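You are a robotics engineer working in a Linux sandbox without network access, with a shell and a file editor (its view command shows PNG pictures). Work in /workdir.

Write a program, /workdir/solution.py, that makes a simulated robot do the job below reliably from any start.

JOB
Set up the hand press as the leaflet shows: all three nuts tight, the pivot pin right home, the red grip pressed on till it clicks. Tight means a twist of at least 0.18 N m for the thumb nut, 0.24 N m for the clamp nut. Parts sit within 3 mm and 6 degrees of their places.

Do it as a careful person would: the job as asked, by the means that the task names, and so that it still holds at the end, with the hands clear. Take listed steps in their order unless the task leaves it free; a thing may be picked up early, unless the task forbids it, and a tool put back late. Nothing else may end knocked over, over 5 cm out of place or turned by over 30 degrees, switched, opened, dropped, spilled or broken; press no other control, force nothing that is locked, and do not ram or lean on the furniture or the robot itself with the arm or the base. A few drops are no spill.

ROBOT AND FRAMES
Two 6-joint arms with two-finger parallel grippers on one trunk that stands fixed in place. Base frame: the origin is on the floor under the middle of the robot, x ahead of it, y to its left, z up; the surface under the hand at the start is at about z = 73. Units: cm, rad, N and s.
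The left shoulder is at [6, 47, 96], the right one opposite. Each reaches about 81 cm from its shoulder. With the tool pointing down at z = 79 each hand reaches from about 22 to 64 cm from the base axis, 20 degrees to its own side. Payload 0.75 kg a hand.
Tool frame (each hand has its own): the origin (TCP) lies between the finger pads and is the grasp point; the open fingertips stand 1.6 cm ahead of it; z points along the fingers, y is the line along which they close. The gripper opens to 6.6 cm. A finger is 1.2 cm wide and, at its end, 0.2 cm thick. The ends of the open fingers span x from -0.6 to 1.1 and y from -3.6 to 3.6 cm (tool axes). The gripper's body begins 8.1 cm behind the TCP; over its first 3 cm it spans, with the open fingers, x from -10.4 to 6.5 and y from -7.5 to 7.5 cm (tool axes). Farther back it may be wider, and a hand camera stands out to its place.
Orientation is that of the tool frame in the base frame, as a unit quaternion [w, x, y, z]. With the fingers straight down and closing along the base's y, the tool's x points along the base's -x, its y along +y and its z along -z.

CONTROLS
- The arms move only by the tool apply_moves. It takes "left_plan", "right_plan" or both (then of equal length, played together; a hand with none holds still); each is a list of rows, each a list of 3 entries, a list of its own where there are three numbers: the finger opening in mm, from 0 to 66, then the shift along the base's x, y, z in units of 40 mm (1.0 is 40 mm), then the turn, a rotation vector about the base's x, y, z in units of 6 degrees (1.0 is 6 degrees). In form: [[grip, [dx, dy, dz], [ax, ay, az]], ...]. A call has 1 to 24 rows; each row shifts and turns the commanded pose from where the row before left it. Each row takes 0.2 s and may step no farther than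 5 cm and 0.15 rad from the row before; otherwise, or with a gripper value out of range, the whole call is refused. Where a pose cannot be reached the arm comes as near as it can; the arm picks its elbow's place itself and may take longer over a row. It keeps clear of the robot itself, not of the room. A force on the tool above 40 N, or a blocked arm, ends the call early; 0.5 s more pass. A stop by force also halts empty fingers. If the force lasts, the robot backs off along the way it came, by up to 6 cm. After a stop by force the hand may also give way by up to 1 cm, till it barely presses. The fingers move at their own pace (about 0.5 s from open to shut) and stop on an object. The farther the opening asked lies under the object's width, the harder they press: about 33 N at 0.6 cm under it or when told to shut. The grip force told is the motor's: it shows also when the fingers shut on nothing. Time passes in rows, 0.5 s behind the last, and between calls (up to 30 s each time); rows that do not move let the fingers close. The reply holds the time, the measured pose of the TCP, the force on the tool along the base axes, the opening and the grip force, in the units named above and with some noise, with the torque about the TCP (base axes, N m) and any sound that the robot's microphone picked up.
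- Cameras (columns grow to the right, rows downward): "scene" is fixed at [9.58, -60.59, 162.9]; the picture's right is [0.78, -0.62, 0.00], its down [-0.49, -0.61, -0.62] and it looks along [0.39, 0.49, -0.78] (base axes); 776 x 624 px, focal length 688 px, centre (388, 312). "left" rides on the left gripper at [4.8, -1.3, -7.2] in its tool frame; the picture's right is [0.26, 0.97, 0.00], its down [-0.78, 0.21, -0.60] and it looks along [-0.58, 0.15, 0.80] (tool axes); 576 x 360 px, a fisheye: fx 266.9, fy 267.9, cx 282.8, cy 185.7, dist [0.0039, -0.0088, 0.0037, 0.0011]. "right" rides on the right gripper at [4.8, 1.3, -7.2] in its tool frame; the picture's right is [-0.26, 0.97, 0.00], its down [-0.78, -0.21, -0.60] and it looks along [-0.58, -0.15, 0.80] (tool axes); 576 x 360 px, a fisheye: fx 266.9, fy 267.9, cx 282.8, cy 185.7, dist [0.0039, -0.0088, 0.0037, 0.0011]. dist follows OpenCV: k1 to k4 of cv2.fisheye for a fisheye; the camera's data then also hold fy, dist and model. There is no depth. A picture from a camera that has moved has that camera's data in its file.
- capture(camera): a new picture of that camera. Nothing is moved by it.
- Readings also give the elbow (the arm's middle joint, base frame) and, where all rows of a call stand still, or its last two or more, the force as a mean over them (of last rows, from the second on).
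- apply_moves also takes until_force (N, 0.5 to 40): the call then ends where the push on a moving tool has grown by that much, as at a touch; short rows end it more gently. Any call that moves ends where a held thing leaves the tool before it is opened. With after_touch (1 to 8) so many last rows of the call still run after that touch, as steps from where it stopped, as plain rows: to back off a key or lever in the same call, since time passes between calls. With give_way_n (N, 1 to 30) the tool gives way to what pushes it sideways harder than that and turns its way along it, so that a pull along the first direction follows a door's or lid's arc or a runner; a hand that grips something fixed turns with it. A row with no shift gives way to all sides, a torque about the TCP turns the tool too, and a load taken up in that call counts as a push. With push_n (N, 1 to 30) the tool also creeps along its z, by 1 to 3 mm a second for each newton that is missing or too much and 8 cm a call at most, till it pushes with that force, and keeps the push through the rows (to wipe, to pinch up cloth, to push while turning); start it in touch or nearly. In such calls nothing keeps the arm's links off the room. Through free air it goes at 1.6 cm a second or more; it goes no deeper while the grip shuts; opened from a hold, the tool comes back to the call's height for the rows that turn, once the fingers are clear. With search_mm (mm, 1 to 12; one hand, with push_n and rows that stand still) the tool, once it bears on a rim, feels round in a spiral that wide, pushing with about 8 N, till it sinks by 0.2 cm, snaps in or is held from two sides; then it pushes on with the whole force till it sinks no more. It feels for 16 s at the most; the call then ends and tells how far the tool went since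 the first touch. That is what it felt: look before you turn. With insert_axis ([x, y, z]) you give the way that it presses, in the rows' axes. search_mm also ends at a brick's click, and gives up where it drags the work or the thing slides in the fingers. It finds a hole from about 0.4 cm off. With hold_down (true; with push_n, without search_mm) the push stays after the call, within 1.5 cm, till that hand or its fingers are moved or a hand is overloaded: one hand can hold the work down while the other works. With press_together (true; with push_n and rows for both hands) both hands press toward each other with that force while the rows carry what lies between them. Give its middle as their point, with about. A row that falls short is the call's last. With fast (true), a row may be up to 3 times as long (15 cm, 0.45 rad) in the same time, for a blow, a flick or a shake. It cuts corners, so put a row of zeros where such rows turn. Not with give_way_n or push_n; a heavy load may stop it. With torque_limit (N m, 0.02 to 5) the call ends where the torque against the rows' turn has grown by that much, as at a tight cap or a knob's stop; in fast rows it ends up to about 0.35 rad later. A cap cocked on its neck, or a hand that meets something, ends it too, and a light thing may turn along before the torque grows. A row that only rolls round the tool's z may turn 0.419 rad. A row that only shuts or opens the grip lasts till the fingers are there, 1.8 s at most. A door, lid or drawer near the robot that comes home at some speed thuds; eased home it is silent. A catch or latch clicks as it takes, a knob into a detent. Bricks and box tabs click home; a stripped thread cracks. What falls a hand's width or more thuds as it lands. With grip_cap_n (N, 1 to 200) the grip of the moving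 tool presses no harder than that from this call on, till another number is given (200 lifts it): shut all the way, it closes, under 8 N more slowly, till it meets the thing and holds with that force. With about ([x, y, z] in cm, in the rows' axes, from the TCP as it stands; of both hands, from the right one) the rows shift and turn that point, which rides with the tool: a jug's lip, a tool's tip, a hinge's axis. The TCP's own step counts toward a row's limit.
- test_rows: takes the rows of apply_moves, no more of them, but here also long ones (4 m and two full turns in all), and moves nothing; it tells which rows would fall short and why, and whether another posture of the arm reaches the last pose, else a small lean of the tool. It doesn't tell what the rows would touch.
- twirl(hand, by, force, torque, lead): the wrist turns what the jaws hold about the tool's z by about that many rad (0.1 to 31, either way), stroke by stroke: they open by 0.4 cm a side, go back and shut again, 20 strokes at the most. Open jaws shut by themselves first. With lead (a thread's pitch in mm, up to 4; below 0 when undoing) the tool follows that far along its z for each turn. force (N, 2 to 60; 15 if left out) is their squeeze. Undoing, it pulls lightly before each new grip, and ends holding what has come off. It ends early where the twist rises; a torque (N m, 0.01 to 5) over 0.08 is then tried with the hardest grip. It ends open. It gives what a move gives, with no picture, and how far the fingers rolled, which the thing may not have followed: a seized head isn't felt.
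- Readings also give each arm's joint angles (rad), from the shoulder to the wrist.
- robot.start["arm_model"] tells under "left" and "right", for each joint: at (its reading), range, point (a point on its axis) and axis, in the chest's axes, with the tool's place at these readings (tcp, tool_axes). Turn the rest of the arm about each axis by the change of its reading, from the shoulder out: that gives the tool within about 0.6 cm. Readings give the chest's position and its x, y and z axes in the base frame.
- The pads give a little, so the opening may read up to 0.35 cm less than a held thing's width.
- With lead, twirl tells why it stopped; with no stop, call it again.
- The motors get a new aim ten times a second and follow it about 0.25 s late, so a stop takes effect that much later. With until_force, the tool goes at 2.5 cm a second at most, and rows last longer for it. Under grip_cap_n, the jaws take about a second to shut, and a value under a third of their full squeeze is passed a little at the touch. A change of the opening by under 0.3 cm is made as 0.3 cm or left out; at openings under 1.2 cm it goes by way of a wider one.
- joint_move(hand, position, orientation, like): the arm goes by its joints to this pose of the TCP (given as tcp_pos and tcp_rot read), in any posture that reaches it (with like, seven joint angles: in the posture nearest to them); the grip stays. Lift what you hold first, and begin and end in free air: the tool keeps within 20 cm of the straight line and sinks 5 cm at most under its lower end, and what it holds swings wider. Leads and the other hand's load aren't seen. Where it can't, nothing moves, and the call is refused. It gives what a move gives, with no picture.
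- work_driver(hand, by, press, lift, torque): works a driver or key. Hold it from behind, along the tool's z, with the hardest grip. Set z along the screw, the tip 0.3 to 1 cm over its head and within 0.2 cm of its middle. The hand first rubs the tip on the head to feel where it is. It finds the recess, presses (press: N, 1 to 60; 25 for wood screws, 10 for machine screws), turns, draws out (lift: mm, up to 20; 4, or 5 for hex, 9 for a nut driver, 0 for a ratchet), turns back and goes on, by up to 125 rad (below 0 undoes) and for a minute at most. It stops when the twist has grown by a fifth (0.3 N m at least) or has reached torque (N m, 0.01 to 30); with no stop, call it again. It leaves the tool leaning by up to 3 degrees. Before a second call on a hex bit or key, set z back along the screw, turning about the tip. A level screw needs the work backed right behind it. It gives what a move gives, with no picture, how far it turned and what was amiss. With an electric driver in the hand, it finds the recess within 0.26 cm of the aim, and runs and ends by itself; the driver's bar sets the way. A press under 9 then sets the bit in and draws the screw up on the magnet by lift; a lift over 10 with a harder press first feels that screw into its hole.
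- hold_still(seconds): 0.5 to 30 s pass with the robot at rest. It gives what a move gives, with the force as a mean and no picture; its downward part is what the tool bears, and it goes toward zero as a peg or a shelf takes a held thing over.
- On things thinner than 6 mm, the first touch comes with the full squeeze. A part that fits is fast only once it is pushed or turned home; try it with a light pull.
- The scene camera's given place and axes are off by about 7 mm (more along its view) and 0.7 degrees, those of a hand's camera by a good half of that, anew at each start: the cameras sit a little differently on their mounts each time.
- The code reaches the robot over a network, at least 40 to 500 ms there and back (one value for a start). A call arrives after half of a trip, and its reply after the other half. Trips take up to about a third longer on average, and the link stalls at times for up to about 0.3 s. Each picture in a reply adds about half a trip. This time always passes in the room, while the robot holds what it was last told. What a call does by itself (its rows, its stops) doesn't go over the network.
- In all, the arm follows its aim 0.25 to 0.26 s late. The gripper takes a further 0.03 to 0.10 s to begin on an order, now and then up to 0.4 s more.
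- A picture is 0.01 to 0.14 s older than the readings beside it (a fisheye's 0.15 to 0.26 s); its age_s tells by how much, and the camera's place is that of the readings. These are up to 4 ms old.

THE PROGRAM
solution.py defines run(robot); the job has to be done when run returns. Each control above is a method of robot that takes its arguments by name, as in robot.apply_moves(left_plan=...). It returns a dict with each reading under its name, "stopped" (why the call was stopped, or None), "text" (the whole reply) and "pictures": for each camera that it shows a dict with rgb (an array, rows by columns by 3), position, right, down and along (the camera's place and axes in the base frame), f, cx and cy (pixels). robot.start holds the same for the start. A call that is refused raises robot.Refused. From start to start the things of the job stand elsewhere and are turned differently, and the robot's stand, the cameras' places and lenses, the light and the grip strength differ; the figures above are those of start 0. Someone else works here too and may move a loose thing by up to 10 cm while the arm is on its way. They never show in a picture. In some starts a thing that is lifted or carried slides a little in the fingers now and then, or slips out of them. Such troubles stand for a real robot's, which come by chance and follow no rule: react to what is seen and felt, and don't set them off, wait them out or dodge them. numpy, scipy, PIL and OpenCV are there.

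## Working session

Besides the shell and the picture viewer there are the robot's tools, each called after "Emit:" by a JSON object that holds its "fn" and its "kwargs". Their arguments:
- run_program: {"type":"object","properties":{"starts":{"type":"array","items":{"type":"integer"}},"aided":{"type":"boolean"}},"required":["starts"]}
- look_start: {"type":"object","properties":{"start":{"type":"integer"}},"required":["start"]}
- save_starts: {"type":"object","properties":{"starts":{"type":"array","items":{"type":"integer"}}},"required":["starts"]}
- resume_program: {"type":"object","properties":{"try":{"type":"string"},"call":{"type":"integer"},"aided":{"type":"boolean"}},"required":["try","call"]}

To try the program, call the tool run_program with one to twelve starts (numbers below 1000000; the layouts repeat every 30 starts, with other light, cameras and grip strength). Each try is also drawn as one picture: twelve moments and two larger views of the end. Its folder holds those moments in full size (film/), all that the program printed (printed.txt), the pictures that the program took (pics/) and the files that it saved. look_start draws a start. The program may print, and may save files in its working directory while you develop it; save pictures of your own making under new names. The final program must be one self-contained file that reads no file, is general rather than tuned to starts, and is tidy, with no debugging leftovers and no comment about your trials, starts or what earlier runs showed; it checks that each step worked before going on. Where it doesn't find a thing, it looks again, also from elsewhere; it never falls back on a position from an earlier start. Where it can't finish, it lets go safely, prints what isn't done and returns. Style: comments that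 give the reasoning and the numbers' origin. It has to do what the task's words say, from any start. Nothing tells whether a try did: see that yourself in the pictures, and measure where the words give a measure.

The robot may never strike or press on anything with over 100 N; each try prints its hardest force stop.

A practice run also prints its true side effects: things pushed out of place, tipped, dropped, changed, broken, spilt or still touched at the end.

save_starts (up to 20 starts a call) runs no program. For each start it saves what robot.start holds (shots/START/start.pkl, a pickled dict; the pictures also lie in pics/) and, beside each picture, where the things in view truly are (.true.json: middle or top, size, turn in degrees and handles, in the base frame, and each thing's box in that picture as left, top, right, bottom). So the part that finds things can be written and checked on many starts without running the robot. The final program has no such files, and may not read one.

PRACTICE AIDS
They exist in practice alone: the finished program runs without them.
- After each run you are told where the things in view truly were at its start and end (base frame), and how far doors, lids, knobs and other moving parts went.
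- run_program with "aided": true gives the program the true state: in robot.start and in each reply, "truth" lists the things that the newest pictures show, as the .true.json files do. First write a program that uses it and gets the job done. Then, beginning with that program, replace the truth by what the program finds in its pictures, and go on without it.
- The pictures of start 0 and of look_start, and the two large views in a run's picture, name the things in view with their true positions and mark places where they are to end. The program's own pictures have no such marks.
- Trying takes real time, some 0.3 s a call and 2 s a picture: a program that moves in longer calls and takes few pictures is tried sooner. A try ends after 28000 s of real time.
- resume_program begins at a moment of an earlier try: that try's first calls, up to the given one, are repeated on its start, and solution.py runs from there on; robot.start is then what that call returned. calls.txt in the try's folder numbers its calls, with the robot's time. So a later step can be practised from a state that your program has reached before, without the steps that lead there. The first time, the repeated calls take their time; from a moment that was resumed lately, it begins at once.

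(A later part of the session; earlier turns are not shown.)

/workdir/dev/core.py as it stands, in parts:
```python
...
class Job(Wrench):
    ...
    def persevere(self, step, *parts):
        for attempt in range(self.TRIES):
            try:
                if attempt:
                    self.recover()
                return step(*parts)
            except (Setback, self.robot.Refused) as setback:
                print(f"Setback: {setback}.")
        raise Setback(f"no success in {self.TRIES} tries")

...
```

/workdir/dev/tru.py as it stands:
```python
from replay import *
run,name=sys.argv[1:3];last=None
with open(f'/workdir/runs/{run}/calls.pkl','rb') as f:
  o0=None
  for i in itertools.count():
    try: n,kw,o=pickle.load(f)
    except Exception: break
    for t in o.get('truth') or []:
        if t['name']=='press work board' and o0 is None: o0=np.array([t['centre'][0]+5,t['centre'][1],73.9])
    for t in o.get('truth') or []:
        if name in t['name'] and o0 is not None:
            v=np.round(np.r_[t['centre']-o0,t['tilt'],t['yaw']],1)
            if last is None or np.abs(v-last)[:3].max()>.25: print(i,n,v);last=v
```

```bash
cd /workdir; ./st 043 'fit head' 120 122 128 129 132 133 135 142 145 | grep -v 'TEXT [0-9]* *$' | cut -c1-110; grep -h 'stopped' runs/043_start{121,123,126}/log.txt | cut -c1-170 | sed 's/stops so far.*N | //' | head -8
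```

```text
## 120  fit head t 1654
977 plan   left park[-7.3 13.4 .0] 3.2 tilts [48.0 48.0]
1010 feed 9 [-.3 -1.0 -.6 .4 1.3 4.3] J3 85 F [-3.4 7.3 3.0]
1016 plan   left park[-6.2 14.2 .0] 3.6 tilts [12.0 12.0]
1045 feed 10 [-.2 -.2 .4 2.9 -3.2 3.3] J3 90 F [-.7 1.5 4.7]
1051 plan   left park[-8.2 15.8 .0] 3.2 tilts [54.0 54.0]
1088 feed 14 [-.9 -1.4 .4 -.4 1.2 4.2] J3 119 F [-2.7 5.7 6.2]
1096 plan   right final 3.6 tilts [60.0 60.0]
1121 meas .73 [.0 .1 .1 .7 -.3 .1]
1133 feed 12 [-.8 .3 .3 -.2 .1 -.5] J3 84 F [-6.7 -10.0 -3.0]
1135 meas .72 [-.1 .2 .0 .6 .5 -.2]
1148 feed 12 [-.2 -.3 -.4 .8 1.0 2.6] J3 86 F [-7.3 -4.2 5.4]
1155 exam .80 [-.2 .1 .7] T[0 .0 -.1] t1 base [.0 -.2 .9]
## 122  fit head t 2065
967 plan   left park[-10.2 13.8 .0] 3.6 tilts [.0 .0]
   TEXT 986 stopped in row 4 (left hand): the held thing left the tool
!!! 986 the head slipped out. fit>fetch>carry_out>set_down>hover>travel>follow>send
999 survey 4
999 recognise 0 cpu 4 head [5.9 32.5 4.3] t0 T[0 0 0] t0
999 plan   left park[-10.2 11.8 .0] 3.6 tilts [.0 .0]
1027 feed 8 [-.1 -.1 -.1 .6 .8 3.1] J3 71 F [.6 -2.9 6.4]
1033 plan   right final 3.6 tilts [24.0 24.0]
1058 meas .66 [-1.0 .1 0 -.4 .9 0]
1068 feed 10 [-.4 -.1 -.1 -.8 .3 -.7] J3 64 F [1.9 2.5 .5]
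1070 meas .69 [.1 .2 .1 .3 -.3 -.3]
1083 feed 12 [-.1 -.5 -.5 .7 1.0 2.4] J3 72 F [-1.2 2.1 10.6]
1089 exam .74 [-.1 .3 .6] T[.1 .0 -.1] t1 base [.4 .8 1.8]
## 128  fit head t 2063
1196 plan   left park[-18.0 9.3 .0] 3.6 tilts [18.0 18.0]
1225 feed 9 [-.8 -.1 .1 1.0 -1.3 2.0] J3 80 F [.1 .1 4.6]
1232 plan   right final 3.6 tilts [36.0 36.0]
1255 meas .72 [-.4 .3 .1 0 .4 -.7]
1270 feed 15 [-.4 -.4 .3 .1 1.4 3.5] J3 65 F [.1 5.7 4.6]
1272 meas .76 [.3 0 .1 .1 -.4 0]
1278 feed 6 [.4 0 .3 -.3 .6 -.4] J3 66 F [2.5 6.7 -.9]
1280 meas .73 [-.1 -.2 .0 -.2 .2 -.2]
1290 feed 9 [1.1 -1.0 .2 .6 1.1 23.9] J3 73 F [-2.6 5.0 8.9]
   TEXT 1291 went [.07, -.23, -1.08]: it sank
1300 feed 9 [1.6 -1.8 -.3 3.5 3.0 3.3] J3 78 F [-9.3 .5 14.4]
1308 exam .77 [-.2 1.2 1.6] T[0 .0 .0] t0 base [-2.6 .9 -5.1]
## 129  fit head t 1786
919 plan   left park[-18.0 35.4 .0] 3.2 tilts [54.0 54.0]
954 feed 9 [.2 -.9 -.4 -.2 .7 4.0] J3 89 F [.3 .5 7.5]
960 plan   left final 3.6 tilts [48.0 48.0]
989 meas .72 [-.3 .1 -.3 .1 .7 -.2]
1001 feed 12 [.4 .1 -.2 -.3 -.5 .0] J3 60 F [-4.4 6.0 -2.6]
1003 meas .75 [.0 -.1 .0 -.1 -.1 -.2]
1017 feed 12 [.2 -.4 .3 1.2 -1.1 2.6] J3 65 F [-6.8 3.7 4.4]
1024 exam .79 [-.3 .3 .8] T[.0 0 -.1] t1 base [.0 -.4 -1.2]
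## 132  fit head t 1796
1048 plan   left park[-9.3 19.4 .0] 3.2 tilts [48.0 48.0]
1077 feed 9 [.2 -.9 -.3 -3.0 -.6 4.6] J3 68 F [-16.7 4.9 6.1]
1084 plan   left final 3.6 tilts [60.0 60.0]
1115 meas .70 [.2 .7 .4 1.6 -.2 .1]
1126 feed 11 [0 .1 0 -.1 -.2 .4] J3 60 F [-.6 -1.1 -.9]
1128 meas .69 [0 -.1 0 .2 .1 -.2]
1141 feed 12 [.1 -.4 .1 1.3 -1.2 3.2] J3 62 F [-17.2 15.2 7.4]
1147 exam .71 [.0 .7 .6] T[.0 0 0] t1 base [.6 -2.4 2.6]
## 133  fit head t 2075
1083 plan   left final 3.6 tilts [60.0 60.0]
1109 meas .72 [-.6 .2 .0 1.1 1.2 .5]
1117 feed 8 [.4 .0 -.3 -.7 -.6 .5] J3 71 F [3.9 -7.1 -3.6]
1119 meas .74 [.1 .1 .1 .3 -.6 .0]
1133 feed 12 [-.3 -.4 -.1 .7 -1.8 2.6] J3 74 F [-4.8 2.1 4.4]
1139 exam .81 [-.5 .5 .9] T[.1 -.1 .0] t1 base [-2.5 -5.4 -5.9]
## 135  fit head t 1654
885 plan   left final 3.6 tilts [42.0 42.0]
912 meas .74 [-.3 .0 .2 .3 .7 -.1]
922 feed 10 [.8 .1 .2 -.7 0 .4] J3 68 F [-5.4 8.8 -2.6]
924 meas .76 [0 0 0 -.1 .2 0]
937 feed 12 [0 -.5 .6 1.1 -1.2 2.5] J3 74 F [-5.7 7.8 3.9]
945 exam .76 [-.1 .8 .7] T[.0 .0 .0] t1 base [-2.0 3.3 3.5]
## 142  fit head t 2453
1256 plan   left final 3.2 tilts [72.0 72.0]
1282 meas .69 [.2 .2 -.4 .2 -.1 .1]
1293 feed 11 [-.1 .2 -.1 -1.1 .4 -1.9] J3 52 F [13.9 -8.8 -3.1]
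1295 meas .67 [-.5 1.0 .3 .1 .1 -1.2]
1316 feed 19 [-2.2 -.1 -.2 1.0 -4.7 2.6] J3 51 F [-22.8 18.6 11.1]
1324 exam .74 [-.9 .8 1.0] T[0 -.1 .1] t1 base [-.3 -.3 -.1]
## 145  fit head t 1954
1089 plan   left final 3.2 tilts [48.0 48.0]
1116 meas .60 [-1.1 -.7 .1 -.7 1.2 .4]
1126 feed 10 [0 .1 .1 -1.1 -.3 .3] J3 68 F [-4.4 2.3 -1.3]
1128 meas .66 [0 .1 .0 .3 0 .3]
1141 feed 12 [-.5 .1 -.3 0 -1.1 2.4] J3 72 F [-.5 3.8 3.9]
1147 exam .73 [-.4 .5 .7] T[.0 0 .0] t1 base [.8 -5.3 -13.3]
   TEXT 596 stopped in row 7 (right hand): the held thing left the tool; the commanded pose is now the measured one
   TEXT 605 stopped in row 6 (right hand): the held thing left the tool; the commanded pose is now the measured one
   TEXT 617 stopped in row 6 (right hand): the held thing left the tool; the commanded pose is now the measured one
   TEXT 629 stopped in row 5 (right hand): the held thing left the tool; the commanded pose is now the measured one
   TEXT 639 stopped in row 5 (right hand): the held thing left the tool; the commanded pose is now the measured one
   TEXT 649 stopped in row 7 (right hand): the held thing left the tool; the commanded pose is now the measured one
   TEXT 660 stopped in row 6 (right hand): the held thing left the tool; the commanded pose is now the measured one
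   TEXT 670 stopped in row 6 (right hand): the held thing left the tool; the commanded pose is now the measured one
```

```bash
cd /workdir; ./st 043 'fit ram' 133 | cut -c1-150; ./st 043 'fit die' 142 | head -12| cut -c1-150;  ./st 043 'fit spacer|take_stock|fit fence' 126 | cut -c1-130 | grep -v TEXT; for s in 122 128 132 135 142 145; do grep -H -B2 '^!!!' runs/043_start$s/log.txt | grep -v '^--\|set up\|stops so far: [0-9], the hardest at 40 N$\|CHECKP' | sed -E 's/runs.043_start//;s/.log.txt./ /;s/Setback: //;s/([ [-])0\./\1./g' | cut -c1-120 | head -n -2; done
```

```text
## 133  fit ram t 3178
1648 plan   right final 2.38 tilts [20.0 90.8]
!!! 1652 the ram is no longer where it was. fit>fetch>carry_out>close_on>confirm
1660 survey 3
1676 recognise 16 cpu 16 ram MISSING
1747 survey 29
1751 recognise 4 cpu 13 ram MISSING
!!! 1751 the ram is not to be seen. fit>fetch
1758 survey 3
1758 recognise 0 cpu 5 ram MISSING
1830 survey 31
1830 recognise 0 cpu 13 ram MISSING
!!! 1830 the ram is not to be seen. fit>fetch
1838 survey 3
1843 recognise 5 cpu 7 ram MISSING
1920 survey 32
1920 recognise 0 cpu 11 ram MISSING
!!! 1920 the ram is not to be seen. fit>fetch
1927 survey 3
1932 recognise 5 cpu 10 ram MISSING
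1995 survey 29
1999 recognise 4 cpu 7 ram [16.3 -36.7 1.3] t86 T[.0 .0 -1.2] t86
1999 plan   right park[-9.2 -30.8 .6] 2.38 tilts [34.0 34.0]
!!! 2001 the ram is no longer where it was. fit>fetch>carry_out>close_on>confirm
## 142  fit die t 402
146 plan  (0,0.5) left park[-11.4 22.9 1.3] 2.58 tilts [2.7 6.0]
!!! 149 the die is no longer where it was. fit>fetch>carry_out>close_on>confirm
158 survey 3
158 recognise 0 cpu 2 die MISSING
235 survey 34
240 recognise 5 cpu 13 die MISSING
!!! 240 the die is not to be seen. fit>fetch
248 survey 3
252 recognise 4 cpu 7 die [-23.8 8.1 .4] t90 T[0 0 .0] t90
252 plan   left park[-9.1 33.1 1.3] 2.58 tilts [.0 .0]
276 feed 9 [.2 .5 -.4 2.5 -1.5 2.7] J3 102 F [-6.0 .7 10.0]
## 126  take_stock t 0
72 survey 24
99 recognise 27 cpu 97 spacer [13.2 15.4 2.4] t19 T[.0 .0 .0] t20|ram MISSING
!!! 99 the ram is not to be seen. take_stock
109 survey 3
113 recognise 4 cpu 5 ram [.7 -10.9 4.6] t0 T[0 0 .0] t0
## 126  fit fence t 386
113 plan   right final 2.2 tilts [24.0 24.0]
!!! 126 the fence slipped out. fit>fetch>carry_out>rise>withdraw>glide>follow>send
144 survey 4
144 recognise 0 cpu 3 fence [-19.0 6.2 .6] t0 T[.0 0 .0] t0
144 plan   right final 2.2 tilts [24.0 24.0]
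168 meas .84 [1.0 -.2 .1 -.5 -.1 .1]
177 feed 9 [-.4 .3 .2 -.5 0 -1.9] J3 45 F [-11.8 -8.8 2.1]
179 meas .89 [-.1 0 .0 .1 -.1 -.1]
184 feed 4 [-.2 .0 .1 1.0 .7 1.9] J3 45 F [-7.5 -5.8 8.1]
192 exam .82 [-.3 .7 1.6] T[.1 -.1 .0] t0 base [-.2 -.2 .0]
## 126  fit spacer t 634
236 plan   left park[-14.0 8.0 .0] 3.2 tilts [53.8 66.0]
!!! 256 the spacer doesn't come up. fit>fetch>carry_out
257 plan   left park[-16.0 2.0 .0] 4.28 tilts [50.7 72.0]
!!! 273 the spacer isn't between the fingers. fit>fetch>carry_out>close_on
280 survey 3
284 recognise 4 cpu 6 spacer [17.0 17.2 .7] t90 T[0 0 0] t90
284 plan  (-24,2.2) left park[-13.6 -7.4 1.6] 3.2 tilts [48.0 48.0]
!!! 305 the spacer doesn't come up. fit>fetch>carry_out
306 plan head  left park[2.6 34.7 .0] 3.6 tilts [24.0 24.0]
335 feed 9 [.2 -.9 -.3 2.1 .5 3.8] J3 92 F [-1.7 -.5 6.1]
341 plan   left park[-18.0 10.0 .0] 3.2 tilts [51.2 36.0]
374 feed 10 [.3 .1 .3 2.3 -.9 6.5] J3 66 F [-8.1 13.4 8.1]
381 plan   right final 4.28 tilts [48.0 48.0]
412 meas .75 [.5 .2 .1 -.3 .0 .2]
418 feed 6 [0 .3 .6 .2 -.1 .4] J3 57 F [-.7 .3 2.1]
420 meas .72 [.0 -.2 -.1 -.1 .2 0]
438 feed 16 [0 .3 .3 -.4 -.6 .1] J3 59 F [-13.0 -7.5 4.7]
445 exam .82 [0 .3 .3] T[.0 .0 0] t180 base [-.1 -.2 0]
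122 ===== fit fence t 262 cpu 103
122 79 plan   right final 2.2 tilts [42.0 42.0] cpu 0
122 !!! 93 the fence isn't between the fingers. fit>fetch>carry_out>close_on
122 967 plan   left park[-10.2 13.8 .0] 3.6 tilts [.0 .0] cpu 4
122    TEXT 986 stopped in row 4 (left hand): the held thing left the tool; the commanded pose is now the measured one
122 !!! 986 the head slipped out. fit>fetch>carry_out>set_down>hover>travel>follow>send
122 1435 plan   right final 2.12 tilts [.0 .6] cpu 1
122 1461 measured .79 .79 part .81 [-.0 .0 .1 .4 -.2 -.8]
122 !!! 1461 the spring sits askew in the fingers. fit>enter>line_up
128 343 plan   right final 3.2 tilts [42.0 42.0] cpu 0
128 368 feed 23 [1.0 -.5 -.1 1.8 2.4 18.7] J3 71 F [-4.0 -8.2 17.0]
128 !!! 369 the spacer isn't between the fingers. fit>fetch>carry_out>close_on
128 507 measured .79 .78 part .81 [1.2 -.9 .6 .2 -.4 -.3]
128 517 examine .82 .79 part .79 [6.1 .2 .7] T[.0 -.1 -.0] t0 base [-1.4 -1.4 -7.9]
128 !!! 796 the left thumb nut isn't between the fingers. screw_on>run_down>pinch
128    TEXT 1026 stopped in row 9 (right hand): the held thing left the tool; the commanded pose is now the measured one
128 1033 feed 4 [.6 -.8 -.8 9.3 -2.5 11.5] J3 81 F [-4.7 -8.6 19.6]
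128 !!! 1033 the fingers don't get round the right thumb nut. screw_on>run_down>strokes
128 1728 measured .83 .82 part .84 [.2 .0 -.1 .2 -1.2 -.0]
128 1740 examine .84 .84 part .81 [2.4 .2 .0] T[-.2 .0 -.2] t0 base [-7.2 -4.4 -11.6]
128 !!! 1740 the spring isn't right home. fit
132 640 examine .85 .84 part .80 [6.2 .1 .3] T[-.0 -.1 -.1] t0 base [.7 -2.4 3.0]
132 927 examine .89 .89 part .83 [.2 .3 .6] T[.1 -.0 -.1] t0 base [.6 -3.1 2.5]
132 !!! 950 the right thumb nut isn't between the fingers. screw_on>tighten>pinch
135 1413 plan   right final 1.58 tilts [24.0 29.9] cpu 0
135 1435 measured .82 .83 part .68 [.9 6.7 -1.4 2.6 -1.9 -3.7]
135 !!! 1435 the pivot pin sits askew in the fingers. fit>enter>line_up
142 ===== fit die t 402 cpu 128
142 146 plan  (0,0.5) left park[-11.4 22.9 1.3] 2.58 tilts [2.7 6.0] cpu 1
142 !!! 149 the die is no longer where it was. fit>fetch>carry_out>close_on>confirm
142 235 survey 34 cpu 20
142 240 recognise 5 cpu 13 die MISSING
142 !!! 240 the die is not to be seen. fit>fetch
142 ===== screw_on left thumb nut t 1042 cpu 219
142 450 plan   left final 2.45 tilts [30.0 30.0] cpu 1
142 !!! 456 the left thumb nut is no longer where it was. screw_on>fit>fetch>carry_out>close_on>confirm
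```

```bash
cd /workdir; ./py tru.py 043_start133 ram | head; ./py tru.py 043_start142 die | head -4;  for s in 120 121 122 123 126 128 129 132 133 135 142 145; do echo $s $(grep -c 'left the tool' runs/043_start$s/log.txt) $(awk '/^=====/{on=($2=="screw_on"); if(on)printf "| "} on&&/examine/{printf "%s@%s ", $7,$1}' runs/043_start$s/log.txt | tr -d '[') ; done; grep -h 'passed its\|blocked' runs/043_start145/log.txt | cut -c1-150
```

```text
0 start [ 16.2 -36.4   1.   71.   72. ]
595 apply_moves [ 16.2 -36.5   0.7  75.   76. ]
1244 apply_moves [ 16.2 -36.7   0.4  79.   82. ]
1585 apply_moves [ 16.2 -36.7   0.1  86.   92. ]
0 start [-23.8   8.1   0.4  90.   90. ]
266 apply_moves [-23.4   7.6   3.3  90.   90. ]
267 apply_moves [-10.   34.1   3.3  90.   45. ]
268 apply_moves [-10.4  34.1   2.3  89.   41. ]
120 0 | 6.2@288 0.1@578 | 6.0@672 0.2@874 | 7.7@1242 0.2@1454
121 19 | 6.0@313 -0.0@475 | 6.1@571 4.5@798 0.2@941
122 2 | 6.4@300 0.2@558 | 5.9@667 0.1@858 | 7.8@1160 0.4@1391
123 0 | 6.1@321 -0.0@593 | 6.2@677 0.1@937
126 1 | 6.1@484 0.1@768 | 6.4@855 0.5@1170
128 2 | 6.1@517 0.1@805 | 6.2@893 1.1@1045 0.2@1097 | 7.8@1392 0.3@1583
129 0 | 6.1@332 0.3@482 | 6.2@575 -0.1@805 | 7.7@1111 0.2@1359
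132 0 | 6.2@283 -0.0@554 | 6.2@640 0.2@927 -0.1@958 | 7.4@1234 -0.1@1689
133 7 | 6.0@341 0.0@553 | 6.1@646 0.7@907 | 7.6@1229 -0.0@1483
135 0 | 6.2@350 0.1@562 | 5.8@643 0.1@791 | 7.2@1028 0.4@1221
142 0 | 6.1@511 0.1@793 | 6.5@882 0.3@1159 | 8.2@1412 0.4@1903
145 3 | 5.9@472 0.4@662 | 6.0@770 -0.0@969 | 7.5@1236 -0.4@1500
   TEXT 266 stops so far: 1, the hardest at 40 N | stopped in row 1 (left hand): the force on the tool passed its limit at 40 N (the readings are from
```

```bash
cd /workdir && wc -l src/*
```

```text
   100 src/a_math.py
    38 src/b_kin.py
   115 src/c_solid.py
    49 src/d_parts.py
   236 src/e_vision.py
   311 src/f_arm.py
   209 src/g_world.py
   150 src/h_eyes.py
   136 src/i_part.py
   234 src/i_seek.py
   359 src/j_hands.py
   103 src/k_fit.py
   134 src/l_nuts.py
    95 src/m_job.py
  2269 total
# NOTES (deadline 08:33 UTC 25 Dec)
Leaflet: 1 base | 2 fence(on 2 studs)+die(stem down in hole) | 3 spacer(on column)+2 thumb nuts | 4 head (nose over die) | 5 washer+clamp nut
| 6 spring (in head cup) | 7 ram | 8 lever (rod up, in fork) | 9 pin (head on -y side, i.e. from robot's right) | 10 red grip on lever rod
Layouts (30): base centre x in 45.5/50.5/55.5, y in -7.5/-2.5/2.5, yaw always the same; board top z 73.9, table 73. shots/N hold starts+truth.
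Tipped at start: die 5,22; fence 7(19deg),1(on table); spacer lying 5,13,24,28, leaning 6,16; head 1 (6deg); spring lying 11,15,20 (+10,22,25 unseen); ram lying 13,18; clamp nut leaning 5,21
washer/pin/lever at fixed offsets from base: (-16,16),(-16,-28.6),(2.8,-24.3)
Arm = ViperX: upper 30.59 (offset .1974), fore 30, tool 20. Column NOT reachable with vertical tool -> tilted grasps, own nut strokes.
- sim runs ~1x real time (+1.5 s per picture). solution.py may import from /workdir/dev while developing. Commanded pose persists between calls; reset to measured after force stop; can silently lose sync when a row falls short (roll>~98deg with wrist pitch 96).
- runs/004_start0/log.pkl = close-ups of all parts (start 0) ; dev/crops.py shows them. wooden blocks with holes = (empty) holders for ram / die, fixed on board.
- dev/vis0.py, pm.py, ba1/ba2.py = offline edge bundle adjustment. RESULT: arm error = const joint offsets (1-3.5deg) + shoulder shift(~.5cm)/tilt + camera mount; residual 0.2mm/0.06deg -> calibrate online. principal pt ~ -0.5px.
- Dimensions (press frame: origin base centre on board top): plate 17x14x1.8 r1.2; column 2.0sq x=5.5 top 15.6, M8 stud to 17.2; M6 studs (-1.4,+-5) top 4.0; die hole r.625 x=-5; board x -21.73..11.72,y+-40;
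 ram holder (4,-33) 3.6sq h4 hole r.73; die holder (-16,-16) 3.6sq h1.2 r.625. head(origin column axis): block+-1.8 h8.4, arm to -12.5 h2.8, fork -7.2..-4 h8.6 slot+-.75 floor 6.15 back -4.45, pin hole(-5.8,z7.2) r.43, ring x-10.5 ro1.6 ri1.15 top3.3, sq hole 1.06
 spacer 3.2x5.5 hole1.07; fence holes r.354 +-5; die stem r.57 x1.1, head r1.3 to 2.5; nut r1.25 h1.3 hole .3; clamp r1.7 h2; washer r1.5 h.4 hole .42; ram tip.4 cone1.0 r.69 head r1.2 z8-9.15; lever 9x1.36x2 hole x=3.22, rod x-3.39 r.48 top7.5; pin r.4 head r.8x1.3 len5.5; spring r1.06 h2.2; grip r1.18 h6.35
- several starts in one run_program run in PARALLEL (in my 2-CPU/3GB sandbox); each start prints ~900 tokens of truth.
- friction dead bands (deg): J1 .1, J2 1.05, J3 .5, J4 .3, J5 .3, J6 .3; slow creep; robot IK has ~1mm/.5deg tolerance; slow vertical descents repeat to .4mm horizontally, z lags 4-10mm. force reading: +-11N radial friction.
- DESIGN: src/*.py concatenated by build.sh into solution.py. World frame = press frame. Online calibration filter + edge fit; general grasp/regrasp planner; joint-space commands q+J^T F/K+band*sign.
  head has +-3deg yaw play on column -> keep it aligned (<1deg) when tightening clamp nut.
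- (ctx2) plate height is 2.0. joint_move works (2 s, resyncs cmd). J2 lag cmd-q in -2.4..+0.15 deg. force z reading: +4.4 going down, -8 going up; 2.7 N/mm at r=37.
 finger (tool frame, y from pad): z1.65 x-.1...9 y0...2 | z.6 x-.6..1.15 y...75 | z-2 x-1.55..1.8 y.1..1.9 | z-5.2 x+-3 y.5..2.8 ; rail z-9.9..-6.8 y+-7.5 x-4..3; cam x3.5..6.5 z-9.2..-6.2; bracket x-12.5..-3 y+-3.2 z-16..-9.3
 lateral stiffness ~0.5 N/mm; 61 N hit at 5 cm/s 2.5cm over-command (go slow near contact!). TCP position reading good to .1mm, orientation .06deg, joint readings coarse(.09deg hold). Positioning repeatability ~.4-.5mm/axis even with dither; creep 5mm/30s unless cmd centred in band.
 camera reading = TCP reading*MOUNT + constant base-frame offset (~1mm, per arm/start) -> running median. build.sh: src/*.py -> dev/core.py ; ./build.sh dev/x.py -> solution.py with x appended; ./build.sh final
```

```bash
cd /workdir && cat src/k_fit.py
```

```text
# ---------------------------------------------------------------- fitting the parts

class Fitter(Hands):
    def tool_at(self, arm, gap):
        """The tool's pose with its load `gap` short of home."""
        return arm.load.short_of(gap) @ inv(arm.in_hand)

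    def watch(self, arm, gap):
        """Bring the other hand's camera to where it sees the load from the side."""
        focus = place(arm.load.short_of(gap), arm.load.shape.points)
        self.face(self.other(arm), focus, (15, 26), (20, 60), [arm.camera(arm.q, arm.errors)])

    def line_up(self, arm):
        """Hold the load before its place and measure it. If it has swivelled, the hand may need another side."""
        part = arm.load
        for _ in range(3):
            self.park(self.other(arm))
            self.hover(arm, self.tool_at(arm, part.standoff))
            arm.glide(self.tool_at(arm, part.standoff), rest=True)
            self.watch(arm, part.entry + 0.5)
            self.measure_load(arm)
            q = arm.solve(self.tool_at(arm, [part.slide, part.standoff]))
            if self.clear(arm, q, 0, arm.width + NARROW, [part], alone=True).all() and q[:, 2].min() > 30 * DEG:
                return
            merit, turn = self.holds(arm, part, part.short_of([part.slide]), inv(arm.in_hand)[None],
                                     np.array([arm.width]), (part.slide - part.standoff) * part.way, gape=0.5)
            if np.isinf(merit).all():
                break
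            self.rise(arm)
            arm.in_hand = arm.in_hand @ inv(part.symmetries[turn.item()])
        raise Setback(f"the {part.name} sits askew in the fingers")

    def enter(self, arm):
        """Get the load started in its place."""
        part = arm.load
        depth = 0.2 if part.pitch else 0.4      # a nut's thread begins 2 mm inside it
        for _ in range(3):
            self.line_up(arm)
            for may_search in (part.shape is DIE, True):
                goal, held = self.tool_at(arm, part.entry - depth), arm.load_points()
                self.jostle()
                if arm.feed(goal, part.way, depth, 0.6 * part.play) > 0.4 * depth and may_search:
                    arm.push(part.way, 3, search_mm=3)
                gone_on = (goal - arm.tool())[:3, 3] @ part.way <= 0.4 * depth
                self.measure_load(arm)          # resting on the rim, it shows its miss most plainly
                if norm(arm.load_points() - held, axis=1).max() > 0.3:      # it gave way between the fingers
                    break
                if gone_on:
                    return self.park(self.other(arm))
            self.draw_out(arm)
        raise Setback(f"the {part.name} won't go in")

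    def draw_out(self, arm):
        part = arm.load
        gap, aside, _ = part.misfit(arm.tool() @ arm.in_hand)
        if aside < 1 and gap < part.standoff:
            arm.withdraw(shifted(arm.tool(), (gap - part.standoff) * part.way), -part.way)
        self.rise(arm)

    def seat(self, arm):
        """Guide a started load home, and a little beyond, so that it surely bears. A look will tell the rest."""
        part = arm.load
        for force in (4, 8):
            goal = self.tool_at(arm, part.slide - 0.2)
            left = (goal - arm.tool())[:3, 3] @ part.way
            # It has found its way by now, so it keeps to the line that it is on.
            line = arm.tool(arm.planned)
            goal = shifted(line, (goal - line)[:3, 3] @ part.way * part.way)
            if left < 0.27 or arm.feed(goal, part.way, part.standoff, 0.1, force) < 0.45:
                return
            arm.push(part.way, force, search_mm=2)
        if (goal - arm.tool())[:3, 3] @ part.way > 0.6 * part.entry:
            raise Setback(f"the {part.name} sticks on its way home")

    def press_till_click(self, arm):
        forces = [14, 19, 24, 30]       # push fits take up to 24 N
        while not any(sound in self.readings.get("heard", "") for sound in ("click", "snap")):
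            if not forces:
                raise Setback(f"the {arm.load.name} doesn't click")
            arm.push(arm.load.way, forces.pop(0), rows=12)
        arm.load.fast = True

    def examine(self, part):
        """Measure a part that has been let go in its place. Returns how far it is from home."""
        self.jostle()
        part.fitted = True      # so that it follows the base, should that have slid
        views = self.close_ups(part.shape, part.pose, (25, 60))
        self.refit_hosts(part, views)
        doubt = block_diag(np.eye(3) * (part.plainness * DEG) ** 2, 0.1 ** 2 * np.eye(3) + 0.1 * np.outer(part.way, part.way))
        M, evidence = best_of(self.fit_part(part, start, views, doubt)
                              for start in (part.pose, *part.short_of(np.arange(0, max(part.slide + 0.5, 7 * part.pitch), 0.3))))
        if evidence.support < 0.5:
            anyhow = self.refit(part, views, np.diag([15 * DEG * part.plainness] * 3 + [0.8] * 3) ** 2)
            M, evidence = anyhow if anyhow[1].support > evidence.support + 0.1 else (M, evidence)
        gap, aside, turn = part.misfit(M)
        if evidence.support > 0.35 and aside < 0.3 and turn < 6 * DEG and gap < part.entry + 0.1:
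            self.move(part, M)
            return gap
        if not part.fast:
            part.pose, part.fitted = M, False
            if evidence.support < 0.45:
                part.lose()
        raise Setback(f"the {part.name} isn't seen in its place")
```

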